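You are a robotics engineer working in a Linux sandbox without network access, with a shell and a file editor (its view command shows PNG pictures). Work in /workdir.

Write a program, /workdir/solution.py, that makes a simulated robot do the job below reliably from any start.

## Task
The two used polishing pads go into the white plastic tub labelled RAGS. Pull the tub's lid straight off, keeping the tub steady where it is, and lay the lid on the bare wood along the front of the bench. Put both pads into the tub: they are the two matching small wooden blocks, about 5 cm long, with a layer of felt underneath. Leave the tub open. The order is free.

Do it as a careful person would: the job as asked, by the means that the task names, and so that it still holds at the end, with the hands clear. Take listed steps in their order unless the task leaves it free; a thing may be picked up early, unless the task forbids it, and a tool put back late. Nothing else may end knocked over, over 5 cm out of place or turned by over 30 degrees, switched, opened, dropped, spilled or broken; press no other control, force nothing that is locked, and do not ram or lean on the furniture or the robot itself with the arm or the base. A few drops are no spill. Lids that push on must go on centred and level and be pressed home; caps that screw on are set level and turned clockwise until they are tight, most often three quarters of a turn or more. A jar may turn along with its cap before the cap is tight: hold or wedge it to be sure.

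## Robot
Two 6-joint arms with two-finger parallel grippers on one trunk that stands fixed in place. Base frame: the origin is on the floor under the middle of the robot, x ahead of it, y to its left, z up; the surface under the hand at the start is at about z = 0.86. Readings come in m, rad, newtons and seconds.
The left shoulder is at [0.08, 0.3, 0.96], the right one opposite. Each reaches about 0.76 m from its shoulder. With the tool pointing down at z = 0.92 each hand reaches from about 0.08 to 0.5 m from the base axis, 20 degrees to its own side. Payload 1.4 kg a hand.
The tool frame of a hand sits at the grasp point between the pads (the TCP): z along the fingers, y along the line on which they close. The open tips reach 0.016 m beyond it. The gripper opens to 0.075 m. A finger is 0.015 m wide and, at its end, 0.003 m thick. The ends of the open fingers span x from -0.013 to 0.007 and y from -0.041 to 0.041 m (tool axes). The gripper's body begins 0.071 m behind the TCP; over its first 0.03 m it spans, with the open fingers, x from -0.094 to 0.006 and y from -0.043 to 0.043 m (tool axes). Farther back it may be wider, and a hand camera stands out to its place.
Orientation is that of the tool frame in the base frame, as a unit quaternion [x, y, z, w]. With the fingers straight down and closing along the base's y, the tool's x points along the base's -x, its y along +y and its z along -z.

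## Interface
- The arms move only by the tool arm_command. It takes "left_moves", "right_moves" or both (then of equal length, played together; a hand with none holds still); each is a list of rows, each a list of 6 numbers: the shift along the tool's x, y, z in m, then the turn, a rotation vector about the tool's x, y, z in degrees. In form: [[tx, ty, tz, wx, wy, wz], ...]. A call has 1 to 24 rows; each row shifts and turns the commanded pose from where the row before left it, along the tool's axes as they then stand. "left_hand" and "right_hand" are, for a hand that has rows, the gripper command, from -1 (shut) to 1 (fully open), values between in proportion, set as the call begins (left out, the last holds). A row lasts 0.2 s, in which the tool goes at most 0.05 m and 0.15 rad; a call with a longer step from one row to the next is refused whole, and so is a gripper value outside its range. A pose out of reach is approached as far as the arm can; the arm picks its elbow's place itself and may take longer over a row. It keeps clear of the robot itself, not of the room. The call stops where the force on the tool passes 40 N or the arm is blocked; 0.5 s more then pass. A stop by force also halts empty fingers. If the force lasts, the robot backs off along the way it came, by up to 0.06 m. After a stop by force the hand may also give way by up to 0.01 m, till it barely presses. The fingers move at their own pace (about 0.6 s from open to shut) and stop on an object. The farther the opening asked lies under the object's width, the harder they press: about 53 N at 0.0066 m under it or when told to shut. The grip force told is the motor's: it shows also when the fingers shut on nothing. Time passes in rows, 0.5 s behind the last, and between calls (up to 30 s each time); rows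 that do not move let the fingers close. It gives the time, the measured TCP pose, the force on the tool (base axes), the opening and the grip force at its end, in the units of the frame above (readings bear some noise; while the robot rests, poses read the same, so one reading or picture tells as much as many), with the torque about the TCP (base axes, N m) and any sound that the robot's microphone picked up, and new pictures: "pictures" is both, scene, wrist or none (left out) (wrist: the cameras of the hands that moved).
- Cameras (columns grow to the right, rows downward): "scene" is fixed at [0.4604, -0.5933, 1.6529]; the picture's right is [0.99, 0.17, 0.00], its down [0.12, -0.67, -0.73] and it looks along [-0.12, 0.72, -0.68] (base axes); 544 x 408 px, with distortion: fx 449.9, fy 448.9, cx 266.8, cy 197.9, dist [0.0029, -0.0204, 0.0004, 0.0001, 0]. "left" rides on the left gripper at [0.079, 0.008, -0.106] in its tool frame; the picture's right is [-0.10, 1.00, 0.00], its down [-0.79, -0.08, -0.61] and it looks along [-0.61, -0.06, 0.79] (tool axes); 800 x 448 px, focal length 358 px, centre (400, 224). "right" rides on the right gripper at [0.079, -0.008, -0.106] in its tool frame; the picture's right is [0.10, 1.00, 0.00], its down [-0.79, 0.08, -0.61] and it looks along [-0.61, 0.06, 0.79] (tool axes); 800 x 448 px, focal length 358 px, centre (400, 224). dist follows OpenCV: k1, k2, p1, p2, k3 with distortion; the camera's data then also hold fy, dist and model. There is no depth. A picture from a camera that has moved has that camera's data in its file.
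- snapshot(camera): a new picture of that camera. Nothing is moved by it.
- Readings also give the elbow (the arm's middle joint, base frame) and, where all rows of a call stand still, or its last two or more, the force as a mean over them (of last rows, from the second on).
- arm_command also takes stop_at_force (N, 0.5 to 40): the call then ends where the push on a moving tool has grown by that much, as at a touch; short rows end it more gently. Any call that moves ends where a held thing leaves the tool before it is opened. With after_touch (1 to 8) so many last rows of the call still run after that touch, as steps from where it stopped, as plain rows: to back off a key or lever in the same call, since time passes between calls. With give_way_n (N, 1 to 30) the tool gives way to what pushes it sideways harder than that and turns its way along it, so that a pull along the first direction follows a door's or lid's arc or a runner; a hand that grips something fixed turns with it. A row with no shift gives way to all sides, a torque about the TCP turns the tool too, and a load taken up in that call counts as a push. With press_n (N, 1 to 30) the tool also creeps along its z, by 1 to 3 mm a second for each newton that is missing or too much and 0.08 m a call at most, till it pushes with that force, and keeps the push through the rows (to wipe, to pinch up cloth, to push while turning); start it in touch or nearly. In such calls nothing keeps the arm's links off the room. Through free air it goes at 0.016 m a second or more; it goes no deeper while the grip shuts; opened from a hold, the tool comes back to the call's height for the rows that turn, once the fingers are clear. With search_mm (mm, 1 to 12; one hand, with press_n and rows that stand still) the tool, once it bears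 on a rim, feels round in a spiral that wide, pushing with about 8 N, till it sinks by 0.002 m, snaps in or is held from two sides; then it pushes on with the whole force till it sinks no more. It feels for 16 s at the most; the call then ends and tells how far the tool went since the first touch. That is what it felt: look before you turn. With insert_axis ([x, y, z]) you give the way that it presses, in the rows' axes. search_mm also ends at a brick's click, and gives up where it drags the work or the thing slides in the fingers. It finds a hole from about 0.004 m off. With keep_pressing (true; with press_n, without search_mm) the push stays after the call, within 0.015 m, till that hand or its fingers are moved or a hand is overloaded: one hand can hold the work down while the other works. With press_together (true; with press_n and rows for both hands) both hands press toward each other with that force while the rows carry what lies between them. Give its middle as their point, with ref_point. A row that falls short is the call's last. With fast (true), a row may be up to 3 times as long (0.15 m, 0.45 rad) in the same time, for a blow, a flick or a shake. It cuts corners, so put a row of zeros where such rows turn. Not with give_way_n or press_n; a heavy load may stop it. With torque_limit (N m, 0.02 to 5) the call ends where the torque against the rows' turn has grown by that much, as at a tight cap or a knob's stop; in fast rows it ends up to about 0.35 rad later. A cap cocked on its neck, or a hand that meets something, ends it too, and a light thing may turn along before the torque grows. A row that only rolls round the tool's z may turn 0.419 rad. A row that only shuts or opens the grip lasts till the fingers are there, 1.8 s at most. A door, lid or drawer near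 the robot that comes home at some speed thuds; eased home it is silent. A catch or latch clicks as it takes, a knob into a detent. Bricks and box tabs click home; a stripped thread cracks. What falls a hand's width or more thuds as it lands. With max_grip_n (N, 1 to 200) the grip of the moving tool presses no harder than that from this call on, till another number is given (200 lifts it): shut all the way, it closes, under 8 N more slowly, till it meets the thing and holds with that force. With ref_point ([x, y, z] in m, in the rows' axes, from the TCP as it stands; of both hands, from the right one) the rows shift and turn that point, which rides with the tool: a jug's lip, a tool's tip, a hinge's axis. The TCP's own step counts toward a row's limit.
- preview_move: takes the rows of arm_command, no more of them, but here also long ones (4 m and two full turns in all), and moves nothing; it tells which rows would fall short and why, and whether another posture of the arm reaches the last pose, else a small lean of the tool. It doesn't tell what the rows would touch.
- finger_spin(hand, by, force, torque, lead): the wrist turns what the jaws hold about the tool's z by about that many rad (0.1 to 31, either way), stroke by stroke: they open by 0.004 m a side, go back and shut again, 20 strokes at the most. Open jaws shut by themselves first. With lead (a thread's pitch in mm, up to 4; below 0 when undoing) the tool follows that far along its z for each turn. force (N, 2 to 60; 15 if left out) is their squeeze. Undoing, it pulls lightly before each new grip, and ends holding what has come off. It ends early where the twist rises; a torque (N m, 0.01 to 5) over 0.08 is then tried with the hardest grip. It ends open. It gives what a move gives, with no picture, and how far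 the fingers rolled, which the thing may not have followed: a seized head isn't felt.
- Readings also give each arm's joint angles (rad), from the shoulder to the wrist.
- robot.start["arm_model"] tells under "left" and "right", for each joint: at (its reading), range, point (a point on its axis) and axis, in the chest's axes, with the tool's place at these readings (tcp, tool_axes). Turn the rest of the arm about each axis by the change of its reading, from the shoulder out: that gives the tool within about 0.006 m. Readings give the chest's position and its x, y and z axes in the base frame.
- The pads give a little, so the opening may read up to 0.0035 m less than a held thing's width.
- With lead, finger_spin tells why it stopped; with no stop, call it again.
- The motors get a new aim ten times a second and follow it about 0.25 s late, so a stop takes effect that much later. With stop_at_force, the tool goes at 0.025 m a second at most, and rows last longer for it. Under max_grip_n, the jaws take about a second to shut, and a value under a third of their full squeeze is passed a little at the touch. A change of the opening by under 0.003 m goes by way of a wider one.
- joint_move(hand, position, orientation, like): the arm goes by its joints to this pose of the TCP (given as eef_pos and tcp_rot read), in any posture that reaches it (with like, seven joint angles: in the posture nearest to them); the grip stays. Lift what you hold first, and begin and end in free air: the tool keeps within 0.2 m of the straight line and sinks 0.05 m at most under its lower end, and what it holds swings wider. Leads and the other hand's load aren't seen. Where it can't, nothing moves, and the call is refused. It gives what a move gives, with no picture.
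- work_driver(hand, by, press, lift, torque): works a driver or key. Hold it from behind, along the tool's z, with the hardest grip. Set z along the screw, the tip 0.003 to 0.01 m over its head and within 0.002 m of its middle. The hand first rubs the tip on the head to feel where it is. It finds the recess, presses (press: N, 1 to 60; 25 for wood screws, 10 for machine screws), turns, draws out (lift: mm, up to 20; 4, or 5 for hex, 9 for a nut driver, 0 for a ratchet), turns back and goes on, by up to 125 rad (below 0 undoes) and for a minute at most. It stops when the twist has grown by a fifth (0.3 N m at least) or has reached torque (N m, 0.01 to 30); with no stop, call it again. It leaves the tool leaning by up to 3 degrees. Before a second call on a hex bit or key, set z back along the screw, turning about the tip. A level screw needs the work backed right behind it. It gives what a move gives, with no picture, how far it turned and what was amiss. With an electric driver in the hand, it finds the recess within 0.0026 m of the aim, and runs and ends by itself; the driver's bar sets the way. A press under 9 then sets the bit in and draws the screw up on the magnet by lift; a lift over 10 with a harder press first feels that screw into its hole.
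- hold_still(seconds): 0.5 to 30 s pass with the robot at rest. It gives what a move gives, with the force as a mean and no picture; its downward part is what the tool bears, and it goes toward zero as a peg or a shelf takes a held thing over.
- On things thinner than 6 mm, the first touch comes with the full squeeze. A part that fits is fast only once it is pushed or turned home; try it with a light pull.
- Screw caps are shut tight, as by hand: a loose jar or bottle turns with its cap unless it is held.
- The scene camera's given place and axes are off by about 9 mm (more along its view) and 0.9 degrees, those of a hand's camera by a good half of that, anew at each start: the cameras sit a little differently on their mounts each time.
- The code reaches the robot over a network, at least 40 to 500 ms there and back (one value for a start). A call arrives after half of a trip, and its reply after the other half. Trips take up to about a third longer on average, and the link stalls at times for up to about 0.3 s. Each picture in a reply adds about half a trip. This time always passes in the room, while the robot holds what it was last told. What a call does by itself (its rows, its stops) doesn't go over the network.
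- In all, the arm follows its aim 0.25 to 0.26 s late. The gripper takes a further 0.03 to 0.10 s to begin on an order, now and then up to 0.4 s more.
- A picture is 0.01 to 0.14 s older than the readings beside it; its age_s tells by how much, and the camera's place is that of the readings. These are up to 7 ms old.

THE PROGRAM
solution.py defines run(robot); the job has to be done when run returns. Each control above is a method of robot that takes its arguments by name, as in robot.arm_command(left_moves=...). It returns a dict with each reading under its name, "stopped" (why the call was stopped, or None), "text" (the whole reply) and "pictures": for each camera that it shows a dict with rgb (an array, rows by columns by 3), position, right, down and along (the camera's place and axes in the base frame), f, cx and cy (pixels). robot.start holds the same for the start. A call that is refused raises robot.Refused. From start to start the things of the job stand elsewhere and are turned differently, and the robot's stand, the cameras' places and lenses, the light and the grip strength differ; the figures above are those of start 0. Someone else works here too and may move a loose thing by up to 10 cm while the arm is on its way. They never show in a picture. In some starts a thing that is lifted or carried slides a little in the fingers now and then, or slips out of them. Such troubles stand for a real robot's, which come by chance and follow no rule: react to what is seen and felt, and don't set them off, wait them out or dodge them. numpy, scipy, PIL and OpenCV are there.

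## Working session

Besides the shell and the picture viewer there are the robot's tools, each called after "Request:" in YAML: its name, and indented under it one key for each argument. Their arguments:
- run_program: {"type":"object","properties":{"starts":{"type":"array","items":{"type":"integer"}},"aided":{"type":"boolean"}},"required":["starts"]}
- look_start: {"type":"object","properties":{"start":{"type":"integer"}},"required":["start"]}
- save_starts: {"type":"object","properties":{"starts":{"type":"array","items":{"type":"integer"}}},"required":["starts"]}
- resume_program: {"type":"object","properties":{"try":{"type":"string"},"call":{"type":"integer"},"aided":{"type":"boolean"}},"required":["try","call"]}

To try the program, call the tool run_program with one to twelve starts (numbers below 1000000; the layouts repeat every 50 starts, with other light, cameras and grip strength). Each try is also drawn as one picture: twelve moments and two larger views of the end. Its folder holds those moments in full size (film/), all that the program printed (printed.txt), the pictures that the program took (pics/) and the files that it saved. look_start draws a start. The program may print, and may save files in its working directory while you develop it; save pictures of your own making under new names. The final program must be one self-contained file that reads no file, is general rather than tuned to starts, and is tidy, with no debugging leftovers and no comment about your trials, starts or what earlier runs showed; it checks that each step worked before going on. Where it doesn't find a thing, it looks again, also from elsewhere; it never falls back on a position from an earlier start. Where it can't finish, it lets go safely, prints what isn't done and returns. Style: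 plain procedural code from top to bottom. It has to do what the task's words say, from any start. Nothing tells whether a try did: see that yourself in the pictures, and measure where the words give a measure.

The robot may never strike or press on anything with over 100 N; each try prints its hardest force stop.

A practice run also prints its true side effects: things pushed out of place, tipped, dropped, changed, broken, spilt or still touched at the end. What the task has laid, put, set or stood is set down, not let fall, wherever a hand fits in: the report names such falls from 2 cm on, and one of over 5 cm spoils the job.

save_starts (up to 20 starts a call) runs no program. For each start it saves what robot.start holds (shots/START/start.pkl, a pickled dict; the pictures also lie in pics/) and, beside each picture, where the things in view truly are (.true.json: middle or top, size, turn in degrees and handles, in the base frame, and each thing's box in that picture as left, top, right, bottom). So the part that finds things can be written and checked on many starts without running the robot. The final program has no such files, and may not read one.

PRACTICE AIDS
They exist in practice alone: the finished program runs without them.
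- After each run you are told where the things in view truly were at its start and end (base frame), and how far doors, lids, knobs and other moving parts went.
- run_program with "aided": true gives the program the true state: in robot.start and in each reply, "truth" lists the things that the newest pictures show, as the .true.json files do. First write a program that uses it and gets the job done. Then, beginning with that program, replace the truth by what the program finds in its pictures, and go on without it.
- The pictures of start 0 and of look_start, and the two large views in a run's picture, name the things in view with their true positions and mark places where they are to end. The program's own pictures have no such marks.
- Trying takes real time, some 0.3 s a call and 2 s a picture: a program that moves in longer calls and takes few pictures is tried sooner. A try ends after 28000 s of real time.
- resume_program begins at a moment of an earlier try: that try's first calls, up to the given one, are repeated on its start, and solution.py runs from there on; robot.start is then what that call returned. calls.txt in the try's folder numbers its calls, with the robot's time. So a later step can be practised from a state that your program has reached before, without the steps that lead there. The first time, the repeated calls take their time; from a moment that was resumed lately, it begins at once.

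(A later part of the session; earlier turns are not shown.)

View /workdir/dev/end091_0.png

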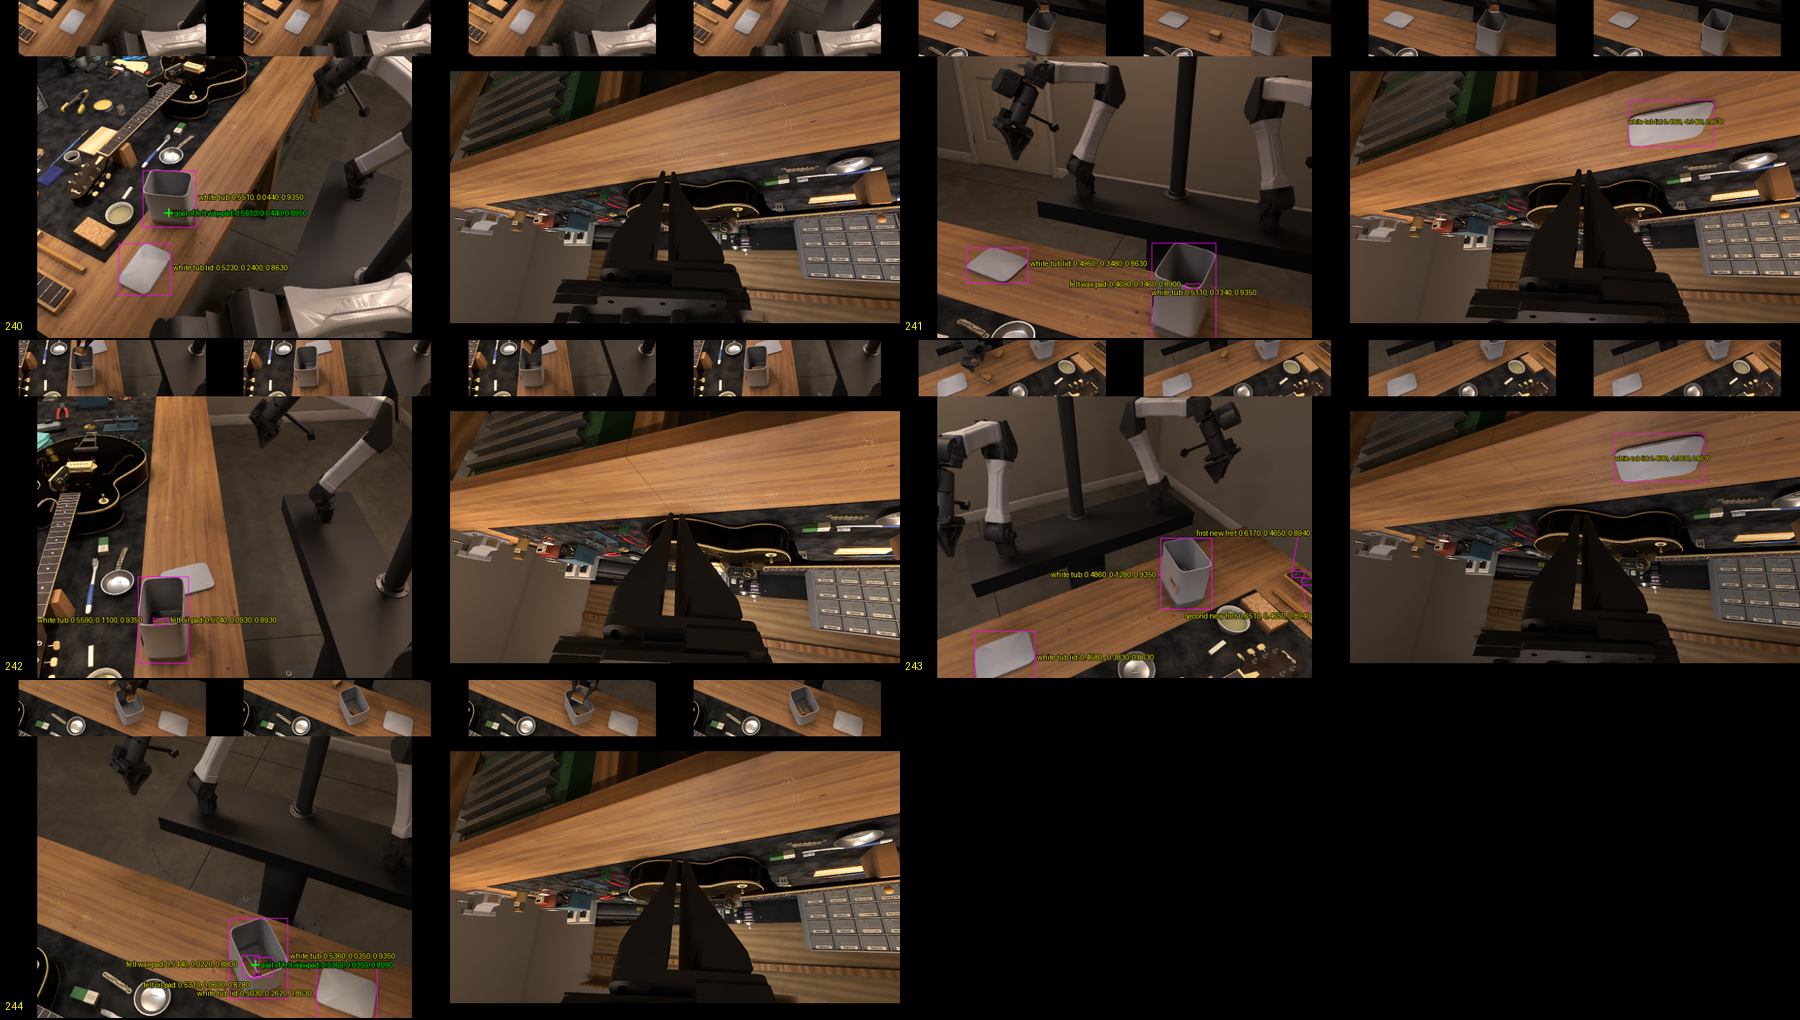

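View /workdir/dev/end091_1.png

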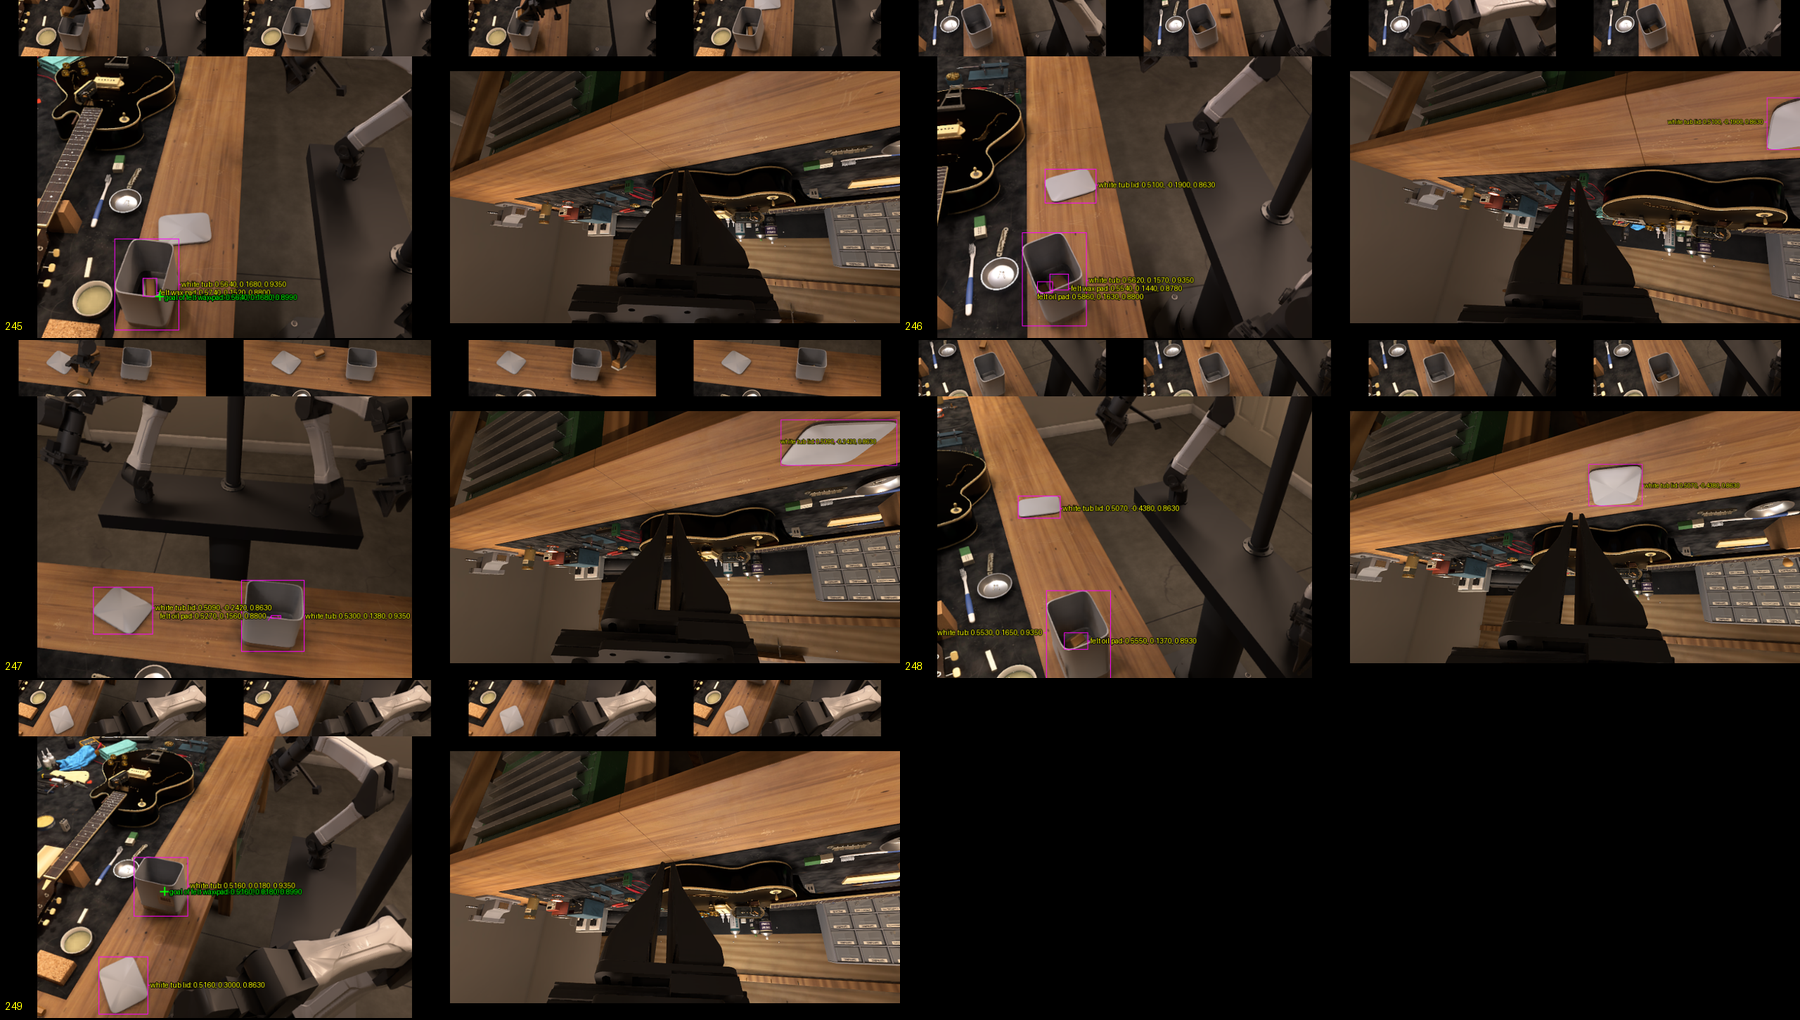

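Request:
run_program:
  starts: [204,215,226,225,224,233,217,222,212,238]

```text
start 204: the program ran to its end; ended at 254 s after 103 calls; force stops 0; side effects: none; picture: runs/092_start204/film.png
truly, at the start (base frame, m): white tub middle [0.532, 0.184, 0.935], turned 119.0 degrees; felt oil pad middle [0.561, -0.25, 0.874], turned 160.0 degrees; felt wax pad middle [0.434, -0.09, 0.874], turned -7.0 degrees; white tub lid middle [0.532, 0.184, 1.014], turned 119.0 degrees; guitar bridge middle [0.695, -0.215, 0.869], turned -10.0 degrees; first new fret middle [0.667, 0.465, 0.894], slid to 0.0 (shut 0.0, open 0.002); sanding block middle [0.715, 0.27, 0.878], turned -2.0 degrees; oil dish middle [0.695, 0.18, 0.874], turned -90.0 degrees; second new fret middle [0.701, 0.465, 0.894], slid to 0.0 (shut 0.0, open 0.002); steel screw dish middle [0.695, -0.115, 0.872], turned -90.0 degrees; green buffing compound bar middle [0.753, -0.268, 0.871], turned -84.0 degrees; third new fret middle [0.733, 0.465, 0.894], slid to 0.0 (shut 0.0, open 0.002); practice fingerboard middle [0.745, 0.465, 0.875], turned -90.0 degrees; bone nut blank middle [0.735, 0.095, 0.866], turned -82.0 degrees; fret hammer middle [0.775, 0.375, 0.87], turned 0.0 degrees; old toothbrush middle [0.765, -0.12, 0.871], turned -88.0 degrees
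truly, at the end (base frame, m): white tub middle [0.534, 0.186, 0.935], turned 120.0 degrees; bench front strip top [0.505, -0.65, 0.86], turned -90.0 degrees; felt oil pad middle [0.535, 0.209, 0.894], turned -50.0 degrees; felt wax pad middle [0.548, 0.161, 0.878], turned -56.0 degrees; white tub lid middle [0.512, -0.376, 0.863], turned 4.0 degrees; first new fret middle [0.667, 0.465, 0.894], slid to 0.0 (shut 0.0, open 0.002)
truly, parts that move: first new fret slides from 0 (shut) to 2 (open) mm: 0 at the start, 0 to 0 on the way, 0 at the end; second new fret slides from 0 (shut) to 2 (open) mm: 0 at the start, 0 to 0 on the way, 0 at the end; third new fret slides from 0 (shut) to 2 (open) mm: 0 at the start, 0 to 0 on the way, 0 at the end; low E tuning key turns from 0 (shut) to 360 (open) degrees: -0 at the start, -0 to -0 on the way, -0 at the end; A tuning key turns from 0 (shut) to 360 (open) degrees: -0 at the start, -0 to -0 on the way, -0 at the end; D tuning key turns from 0 (shut) to 360 (open) degrees: -0 at the start, -0 to -0 on the way, -0 at the end; high E tuning key turns from 0 (shut) to 360 (open) degrees: 0 at the start, 0 to 0 on the way, 0 at the end; B tuning key turns from 0 (shut) to 360 (open) degrees: 0 at the start, 0 to 0 on the way, 0 at the end

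start 215: the program ran to its end; ended at 677 s after 357 calls; force stops 0; side effects: rag tub was pushed out of place; picture: runs/092_start215/film.png
truly, at the start (base frame, m): white tub middle [0.452, -0.003, 0.935], turned -33.0 degrees; felt oil pad middle [0.422, -0.263, 0.874], turned 90.0 degrees; felt wax pad middle [0.414, -0.135, 0.874], turned 145.0 degrees; sanding block middle [0.665, 0.27, 0.878], turned -2.0 degrees; oil dish middle [0.645, 0.18, 0.874], turned -90.0 degrees; white tub lid middle [0.452, -0.003, 1.014], turned -33.0 degrees; practice fingerboard middle [0.695, 0.465, 0.875], turned -90.0 degrees; bone nut blank middle [0.685, 0.095, 0.866], turned -82.0 degrees; fret hammer middle [0.725, 0.375, 0.87], turned 0.0 degrees; D tuning key middle [0.749, 0.165, 0.905], turned to -0.0 degrees (shut 0.0, open 360.0); pickup screw middle [0.638, -0.115, 0.869], turned -77.0 degrees; steel screw dish middle [0.645, -0.115, 0.872], turned -90.0 degrees; pickup screw middle [0.649, -0.118, 0.869], turned -109.0 degrees; A tuning key middle [0.749, 0.13, 0.914], turned to -0.0 degrees (shut 0.0, open 360.0); low E tuning key middle [0.749, 0.095, 0.922], turned to -0.0 degrees (shut 0.0, open 360.0)
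truly, at the end (base frame, m): white tub middle [0.385, 0.0, 0.935], turned 38.0 degrees; bench front strip top [0.455, -0.65, 0.86], turned -90.0 degrees; felt oil pad middle [0.422, -0.263, 0.874], turned 90.0 degrees; felt wax pad middle [0.414, -0.135, 0.874], turned 145.0 degrees; white tub lid middle [0.38, -0.04, 1.016], turned 71.0 degrees
truly, parts that move: D tuning key turns from 0 (shut) to 360 (open) degrees: -0 at the start, -0 to -0 on the way, -0 at the end; A tuning key turns from 0 (shut) to 360 (open) degrees: -0 at the start, -0 to -0 on the way, -0 at the end; low E tuning key turns from 0 (shut) to 360 (open) degrees: -0 at the start, -0 to -0 on the way, -0 at the end; first new fret slides from 0 (shut) to 2 (open) mm: 0 at the start, 0 to 0 on the way, 0 at the end; second new fret slides from 0 (shut) to 2 (open) mm: 0 at the start, 0 to 0 on the way, 0 at the end; pickup selector switch turns from -22 (shut) to 22 (open) degrees: -0 at the start, -0 to -0 on the way, -0 at the end
Setback: stopped in row 3 (right hand): the held thing left the tool; the commanded pose is now the measured one.
Setback: the right hand did not get hold of the lid.
Setback: the right hand did not get hold of the lid.
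Setback: the right hand did not get hold of the lid.
Setback: the right hand did not get hold of the lid.
Setback: the right hand did not get hold of the lid.
Setback: the right hand did not get hold of the lid.
Setback: the right hand did not get hold of the lid.
Not done: the lid has not been taken off and laid down.
Not done: only 0 of the two pads are known to be in the tub.

start 226: the program ran to its end; ended at 280 s after 152 calls; force stops 0; side effects: none; picture: runs/092_start226/film.png
truly, at the start (base frame, m): white tub middle [0.507, 0.127, 0.935], turned -62.0 degrees; felt oil pad middle [0.569, -0.152, 0.874], turned 164.0 degrees; felt wax pad middle [0.433, -0.142, 0.874], turned -105.0 degrees; white tub lid middle [0.507, 0.127, 1.014], turned -62.0 degrees; second new fret middle [0.701, 0.565, 0.894], slid to 0.0 (shut 0.0, open 0.002); practice fingerboard middle [0.745, 0.565, 0.875], turned -90.0 degrees; fret hammer middle [0.775, 0.475, 0.87], turned 0.0 degrees
truly, at the end (base frame, m): white tub middle [0.514, 0.129, 0.935], turned -60.0 degrees; bench front strip top [0.505, -0.55, 0.86], turned -90.0 degrees; felt oil pad middle [0.516, 0.136, 0.878], turned -77.0 degrees; felt wax pad middle [0.51, 0.156, 0.908], turned -98.0 degrees; white tub lid middle [0.509, -0.282, 0.863], turned -166.0 degrees
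truly, parts that move: second new fret slides from 0 (shut) to 2 (open) mm: 0 at the start, 0 to 0 on the way, 0 at the end; pickup selector switch turns from -22 (shut) to 22 (open) degrees: -0 at the start, -0 to -0 on the way, -0 at the end; low E tuning key turns from 0 (shut) to 360 (open) degrees: -0 at the start, -0 to -0 on the way, -0 at the end; A tuning key turns from 0 (shut) to 360 (open) degrees: -0 at the start, -0 to -0 on the way, -0 at the end; D tuning key turns from 0 (shut) to 360 (open) degrees: -0 at the start, -0 to -0 on the way, -0 at the end
Setback: the right hand did not get hold of the lid.

start 225: the program ran to its end; ended at 198 s after 102 calls; force stops 0; side effects: none; picture: runs/092_start225/film.png
truly, at the start (base frame, m): white tub middle [0.484, 0.003, 0.935], turned 99.0 degrees; felt oil pad middle [0.447, -0.129, 0.874], turned 134.0 degrees; felt wax pad middle [0.531, -0.267, 0.874], turned 53.0 degrees; guitar bridge middle [0.645, -0.265, 0.869], turned -10.0 degrees; sanding block middle [0.665, 0.22, 0.878], turned -2.0 degrees; steel screw dish middle [0.645, -0.165, 0.872], turned -90.0 degrees; oil dish middle [0.645, 0.13, 0.874], turned -90.0 degrees; practice fingerboard middle [0.695, 0.415, 0.875], turned -90.0 degrees; white tub lid middle [0.484, 0.003, 1.014], turned 99.0 degrees; old toothbrush middle [0.715, -0.17, 0.871], turned -88.0 degrees; fret hammer middle [0.725, 0.325, 0.87], turned 0.0 degrees; bone nut blank middle [0.685, 0.045, 0.866], turned -82.0 degrees; D tuning key middle [0.749, 0.115, 0.905], turned to -0.0 degrees (shut 0.0, open 360.0); A tuning key middle [0.749, 0.08, 0.914], turned to -0.0 degrees (shut 0.0, open 360.0); low E tuning key middle [0.749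, 0.045, 0.922], turned to -0.0 degrees (shut 0.0, open 360.0)
truly, at the end (base frame, m): white tub middle [0.484, 0.003, 0.935], turned 100.0 degrees; bench front strip top [0.455, -0.7, 0.86], turned -90.0 degrees; white tub lid middle [0.45, 0.218, 0.863], turned 89.0 degrees
truly, parts that move: D tuning key turns from 0 (shut) to 360 (open) degrees: -0 at the start, -0 to -0 on the way, -0 at the end; A tuning key turns from 0 (shut) to 360 (open) degrees: -0 at the start, -0 to -0 on the way, -0 at the end; low E tuning key turns from 0 (shut) to 360 (open) degrees: -0 at the start, -0 to -0 on the way, -0 at the end; first new fret slides from 0 (shut) to 2 (open) mm: 0 at the start, 0 to 0 on the way, 0 at the end; second new fret slides from 0 (shut) to 2 (open) mm: 0 at the start, 0 to 0 on the way, 0 at the end; third new fret slides from 0 (shut) to 2 (open) mm: 0 at the start, 0 to 0 on the way, 0 at the end; high E tuning key turns from 0 (shut) to 360 (open) degrees: 0 at the start, 0 to 0 on the way, 0 at the end; G tuning key turns from 0 (shut) to 360 (open) degrees: 0 at the start, 0 to 0 on the way, 0 at the end

start 224: the program ran to its end; ended at 198 s after 100 calls; force stops 0; side effects: none; picture: runs/092_start224/film.png
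truly, at the start (base frame, m): white tub middle [0.525, 0.17, 0.935], turned -139.0 degrees; felt oil pad middle [0.58, -0.203, 0.874], turned 86.0 degrees; felt wax pad middle [0.469, -0.132, 0.874], turned 104.0 degrees; white tub lid middle [0.525, 0.17, 1.014], turned -139.0 degrees; oil dish middle [0.695, 0.23, 0.874], turned -90.0 degrees; sanding block middle [0.715, 0.32, 0.878], turned -2.0 degrees; guitar bridge middle [0.695, -0.165, 0.869], turned -10.0 degrees; steel screw dish middle [0.695, -0.065, 0.872], turned -90.0 degrees; bone nut blank middle [0.735, 0.145, 0.866], turned -82.0 degrees; third new fret middle [0.733, 0.515, 0.894], slid to 0.0 (shut 0.0, open 0.002); practice fingerboard middle [0.745, 0.515, 0.875], turned -90.0 degrees; D tuning key middle [0.799, 0.215, 0.905], turned to -0.0 degrees (shut 0.0, open 360.0); fret hammer middle [0.775, 0.425, 0.87], turned 0.0 degrees; A tuning key middle [0.799, 0.18, 0.914], turned to -0.0 degrees (shut 0.0, open 360.0); low E tuning key middle [0.799, 0.145, 0.922], turned to -0.0 degrees (shut 0.0, open 360.0); old toothbrush middle [0.765, -0.07, 0.871], turned -88.0 degrees
truly, at the end (base frame, m): white tub middle [0.528, 0.171, 0.935], turned -137.0 degrees; bench front strip top [0.505, -0.6, 0.86], turned -90.0 degrees; felt wax pad middle [0.532, 0.172, 0.91], turned -159.0 degrees; white tub lid middle [0.505, -0.324, 0.863], turned -178.0 degrees
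truly, parts that move: third new fret slides from 0 (shut) to 2 (open) mm: 0 at the start, 0 to 0 on the way, 0 at the end; D tuning key turns from 0 (shut) to 360 (open) degrees: -0 at the start, -0 to -0 on the way, -0 at the end; A tuning key turns from 0 (shut) to 360 (open) degrees: -0 at the start, -0 to -0 on the way, -0 at the end; low E tuning key turns from 0 (shut) to 360 (open) degrees: -0 at the start, -0 to -0 on the way, -0 at the end; first new fret slides from 0 (shut) to 2 (open) mm: 0 at the start, 0 to 0 on the way, 0 at the end; G tuning key turns from 0 (shut) to 360 (open) degrees: 0 at the start, 0 to 0 on the way, 0 at the end; B tuning key turns from 0 (shut) to 360 (open) degrees: 0 at the start, 0 to 0 on the way, 0 at the end; pickup selector switch turns from -22 (shut) to 22 (open) degrees: -0 at the start, -0 to -0 on the way, -0 at the end

start 233: the program ran to its end; ended at 192 s after 99 calls; force stops 0; side effects: none; picture: runs/092_start233/film.png
truly, at the start (base frame, m): white tub middle [0.506, 0.122, 0.935], turned -131.0 degrees; bench front strip top [0.505, -0.65, 0.86], turned -90.0 degrees; felt oil pad middle [0.555, -0.107, 0.874], turned -104.0 degrees; felt wax pad middle [0.432, -0.154, 0.874], turned 136.0 degrees; white tub lid middle [0.506, 0.122, 1.014], turned -131.0 degrees; guitar bridge middle [0.695, -0.215, 0.869], turned -10.0 degrees; oil dish middle [0.695, 0.18, 0.874], turned -90.0 degrees; steel screw dish middle [0.695, -0.115, 0.872], turned -90.0 degrees; green buffing compound bar middle [0.753, -0.268, 0.871], turned -84.0 degrees; pickup selector switch middle [0.75, -0.384, 0.967], turned to -0.0 degrees (shut -22.0, open 22.0); practice fingerboard middle [0.745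, 0.465, 0.875], turned -90.0 degrees; bone nut blank middle [0.735, 0.095, 0.866], turned -82.0 degrees; old toothbrush middle [0.765, -0.12, 0.871], turned -88.0 degrees; A tuning key middle [0.799, 0.13, 0.914], turned to -0.0 degrees (shut 0.0, open 360.0)
truly, at the end (base frame, m): white tub middle [0.507, 0.125, 0.935], turned -131.0 degrees; bench front strip top [0.505, -0.65, 0.86], turned -90.0 degrees; felt wax pad middle [0.472, 0.114, 0.89], turned 76.0 degrees; white tub lid middle [0.514, -0.304, 0.863], turned -114.0 degrees
truly, parts that move: pickup selector switch turns from -22 (shut) to 22 (open) degrees: -0 at the start, -0 to -0 on the way, -0 at the end; A tuning key turns from 0 (shut) to 360 (open) degrees: -0 at the start, -0 to -0 on the way, -0 at the end; first new fret slides from 0 (shut) to 2 (open) mm: 0 at the start, 0 to 0 on the way, 0 at the end; second new fret slides from 0 (shut) to 2 (open) mm: 0 at the start, 0 to 0 on the way, 0 at the end; D tuning key turns from 0 (shut) to 360 (open) degrees: -0 at the start, -0 to -0 on the way, -0 at the end; low E tuning key turns from 0 (shut) to 360 (open) degrees: -0 at the start, -0 to -0 on the way, -0 at the end

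start 217: the program ran to its end; ended at 259 s after 138 calls; force stops 0; side effects: none; picture: runs/092_start217/film.png
truly, at the start (base frame, m): white tub middle [0.461, 0.195, 0.935], turned 167.0 degrees; felt oil pad middle [0.475, -0.159, 0.874], turned 134.0 degrees; felt wax pad middle [0.528, -0.037, 0.874], turned 98.0 degrees; white tub lid middle [0.461, 0.195, 1.014], turned 167.0 degrees; steel screw dish middle [0.645, -0.065, 0.872], turned -90.0 degrees; oil dish middle [0.645, 0.23, 0.874], turned -90.0 degrees; sanding block middle [0.665, 0.32, 0.878], turned -2.0 degrees; gold guitar middle [0.8, -0.251, 0.926], turned -90.0 degrees; practice fingerboard middle [0.695, 0.515, 0.875], turned -90.0 degrees
truly, at the end (base frame, m): white tub middle [0.467, 0.197, 0.935], turned 167.0 degrees; bench front strip top [0.455, -0.6, 0.86], turned -90.0 degrees; felt oil pad middle [0.444, 0.207, 0.878], turned -168.0 degrees; white tub lid middle [0.458, -0.347, 0.863], turned 93.0 degrees; first new fret middle [0.617, 0.515, 0.894], slid to 0.0 (shut 0.0, open 0.002); second new fret middle [0.651, 0.515, 0.894], slid to 0.0 (shut 0.0, open 0.002)
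truly, parts that move: low E tuning key turns from 0 (shut) to 360 (open) degrees: -0 at the start, -0 to -0 on the way, -0 at the end; A tuning key turns from 0 (shut) to 360 (open) degrees: -0 at the start, -0 to -0 on the way, -0 at the end; D tuning key turns from 0 (shut) to 360 (open) degrees: -0 at the start, -0 to -0 on the way, -0 at the end; pickup selector switch turns from -22 (shut) to 22 (open) degrees: -0 at the start, -0 to -0 on the way, -0 at the end; first new fret slides from 0 (shut) to 2 (open) mm: 0 at the start, 0 to 0 on the way, 0 at the end; second new fret slides from 0 (shut) to 2 (open) mm: 0 at the start, 0 to 0 on the way, 0 at the end; third new fret slides from 0 (shut) to 2 (open) mm: 0 at the start, 0 to 0 on the way, 0 at the end; high E tuning key turns from 0 (shut) to 360 (open) degrees: 0 at the start, 0 to 0 on the way, 0 at the end
Setback: the right hand did not get hold of the lid.

start 222: the program ran to its end; ended at 296 s after 151 calls; force stops 0; side effects: none; picture: runs/092_start222/film.png
truly, at the start (base frame, m): white tub middle [0.529, 0.268, 0.935], turned 162.0 degrees; felt oil pad middle [0.552, 0.041, 0.874], turned -160.0 degrees; felt wax pad middle [0.589, -0.046, 0.874], turned 55.0 degrees; white tub lid middle [0.529, 0.268, 1.014], turned 162.0 degrees; oil dish middle [0.695, 0.28, 0.874], turned -90.0 degrees; sanding block middle [0.715, 0.37, 0.878], turned -2.0 degrees; steel screw dish middle [0.695, -0.015, 0.872], turned -90.0 degrees; bone nut blank middle [0.735, 0.195, 0.866], turned -82.0 degrees
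truly, at the end (base frame, m): white tub middle [0.532, 0.271, 0.935], turned 162.0 degrees; bench front strip top [0.505, -0.55, 0.86], turned -90.0 degrees; felt oil pad middle [0.551, 0.272, 0.88], turned 157.0 degrees; white tub lid middle [0.493, -0.183, 0.863], turned 90.0 degrees
truly, parts that move: low E tuning key turns from 0 (shut) to 360 (open) degrees: -0 at the start, -0 to -0 on the way, -0 at the end; A tuning key turns from 0 (shut) to 360 (open) degrees: -0 at the start, -0 to -0 on the way, -0 at the end; D tuning key turns from 0 (shut) to 360 (open) degrees: -0 at the start, -0 to -0 on the way, -0 at the end; second new fret slides from 0 (shut) to 2 (open) mm: 0 at the start, 0 to 0 on the way, 0 at the end; third new fret slides from 0 (shut) to 2 (open) mm: 0 at the start, 0 to 0 on the way, 0 at the end; G tuning key turns from 0 (shut) to 360 (open) degrees: 0 at the start, 0 to 0 on the way, 0 at the end; high E tuning key turns from 0 (shut) to 360 (open) degrees: 0 at the start, 0 to 0 on the way, 0 at the end; B tuning key turns from 0 (shut) to 360 (open) degrees: 0 at the start, 0 to 0 on the way, 0 at the end
Setback: the right hand did not get hold of the lid.
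Setback: the left camera does not show the pad where it was expected.

start 212: the program ran to its end; ended at 228 s after 108 calls; force stops 0; side effects: none; picture: runs/092_start212/film.png
truly, at the start (base frame, m): white tub middle [0.546, 0.145, 0.935], turned 150.0 degrees; felt oil pad middle [0.58, -0.135, 0.874], turned 87.0 degrees; felt wax pad middle [0.473, -0.099, 0.874], turned 90.0 degrees; white tub lid middle [0.546, 0.145, 1.014], turned 150.0 degrees; oil dish middle [0.695, 0.23, 0.874], turned -90.0 degrees; sanding block middle [0.715, 0.32, 0.878], turned -2.0 degrees; guitar bridge middle [0.695, -0.165, 0.869], turned -10.0 degrees; first new fret middle [0.667, 0.515, 0.894], slid to 0.0 (shut 0.0, open 0.002); bone nut blank middle [0.735, 0.145, 0.866], turned -82.0 degrees; second new fret middle [0.701, 0.515, 0.894], slid to 0.0 (shut 0.0, open 0.002); steel screw dish middle [0.695, -0.065, 0.872], turned -90.0 degrees; third new fret middle [0.733, 0.515, 0.894], slid to 0.0 (shut 0.0, open 0.002); practice fingerboard middle [0.745, 0.515, 0.875], turned -90.0 degrees; D tuning key middle [0.799, 0.215, 0.905], turned to -0.0 degrees (shut 0.0, open 360.0); A tuning key middle [0.799, 0.18, 0.914], turned to -0.0 degrees (shut 0.0, open 360.0); fret hammer middle [0.775, 0.425, 0.87], turned 0.0 degrees
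truly, at the end (base frame, m): white tub middle [0.55, 0.154, 0.935], turned 149.0 degrees; bench front strip top [0.505, -0.6, 0.86], turned -90.0 degrees; felt wax pad middle [0.532, 0.153, 0.88], turned 42.0 degrees; white tub lid middle [0.508, -0.296, 0.863], turned 84.0 degrees
truly, parts that move: first new fret slides from 0 (shut) to 2 (open) mm: 0 at the start, 0 to 0 on the way, 0 at the end; second new fret slides from 0 (shut) to 2 (open) mm: 0 at the start, 0 to 0 on the way, 0 at the end; third new fret slides from 0 (shut) to 2 (open) mm: 0 at the start, 0 to 0 on the way, 0 at the end; D tuning key turns from 0 (shut) to 360 (open) degrees: -0 at the start, -0 to -0 on the way, -0 at the end; A tuning key turns from 0 (shut) to 360 (open) degrees: -0 at the start, -0 to -0 on the way, -0 at the end; low E tuning key turns from 0 (shut) to 360 (open) degrees: -0 at the start, -0 to -0 on the way, -0 at the end; G tuning key turns from 0 (shut) to 360 (open) degrees: 0 at the start, 0 to 0 on the way, 0 at the end; pickup selector switch turns from -22 (shut) to 22 (open) degrees: -0 at the start, -0 to -0 on the way, -0 at the end

start 238: the program ran to its end; ended at 213 s after 116 calls; force stops 0; side effects: none; picture: runs/092_start238/film.png
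truly, at the start (base frame, m): white tub middle [0.528, 0.119, 0.935], turned -20.0 degrees; felt oil pad middle [0.545, -0.146, 0.874], turned -130.0 degrees; felt wax pad middle [0.427, -0.099, 0.874], turned 128.0 degrees; white tub lid middle [0.528, 0.119, 1.014], turned -20.0 degrees; first new fret middle [0.667, 0.415, 0.894], slid to 0.0 (shut 0.0, open 0.002); guitar bridge middle [0.695, -0.265, 0.869], turned -10.0 degrees; second new fret middle [0.701, 0.415, 0.894], slid to 0.0 (shut 0.0, open 0.002); steel screw dish middle [0.695, -0.165, 0.872], turned -90.0 degrees; sanding block middle [0.715, 0.22, 0.878], turned -2.0 degrees; oil dish middle [0.695, 0.13, 0.874], turned -90.0 degrees; third new fret middle [0.733, 0.415, 0.894], slid to 0.0 (shut 0.0, open 0.002); green buffing compound bar middle [0.753, -0.318, 0.871], turned -84.0 degrees; practice fingerboard middle [0.745, 0.415, 0.875], turned -90.0 degrees; old toothbrush middle [0.765, -0.17, 0.871], turned -88.0 degrees; fret hammer middle [0.775, 0.325, 0.87], turned 0.0 degrees; bone nut blank middle [0.735, 0.045, 0.866], turned -82.0 degrees
truly, at the end (base frame, m): white tub middle [0.533, 0.123, 0.935], turned -17.0 degrees; bench front strip top [0.505, -0.7, 0.86], turned -90.0 degrees; felt oil pad middle [0.562, 0.117, 0.88], turned -77.0 degrees; felt wax pad middle [0.517, 0.121, 0.878], turned 129.0 degrees; white tub lid middle [0.512, -0.319, 0.863], turned -90.0 degrees; first new fret middle [0.667, 0.415, 0.894], slid to 0.0 (shut 0.0, open 0.002)
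truly, parts that move: first new fret slides from 0 (shut) to 2 (open) mm: 0 at the start, 0 to 0 on the way, 0 at the end; second new fret slides from 0 (shut) to 2 (open) mm: 0 at the start, 0 to 0 on the way, 0 at the end; third new fret slides from 0 (shut) to 2 (open) mm: 0 at the start, 0 to 0 on the way, 0 at the end; low E tuning key turns from 0 (shut) to 360 (open) degrees: -0 at the start, -0 to -0 on the way, -0 at the end; A tuning key turns from 0 (shut) to 360 (open) degrees: -0 at the start, -0 to -0 on the way, -0 at the end; D tuning key turns from 0 (shut) to 360 (open) degrees: -0 at the start, -0 to -0 on the way, -0 at the end; high E tuning key turns from 0 (shut) to 360 (open) degrees: 0 at the start, 0 to 0 on the way, 0 at the end; B tuning key turns from 0 (shut) to 360 (open) degrees: 0 at the start, 0 to 0 on the way, 0 at the end
```

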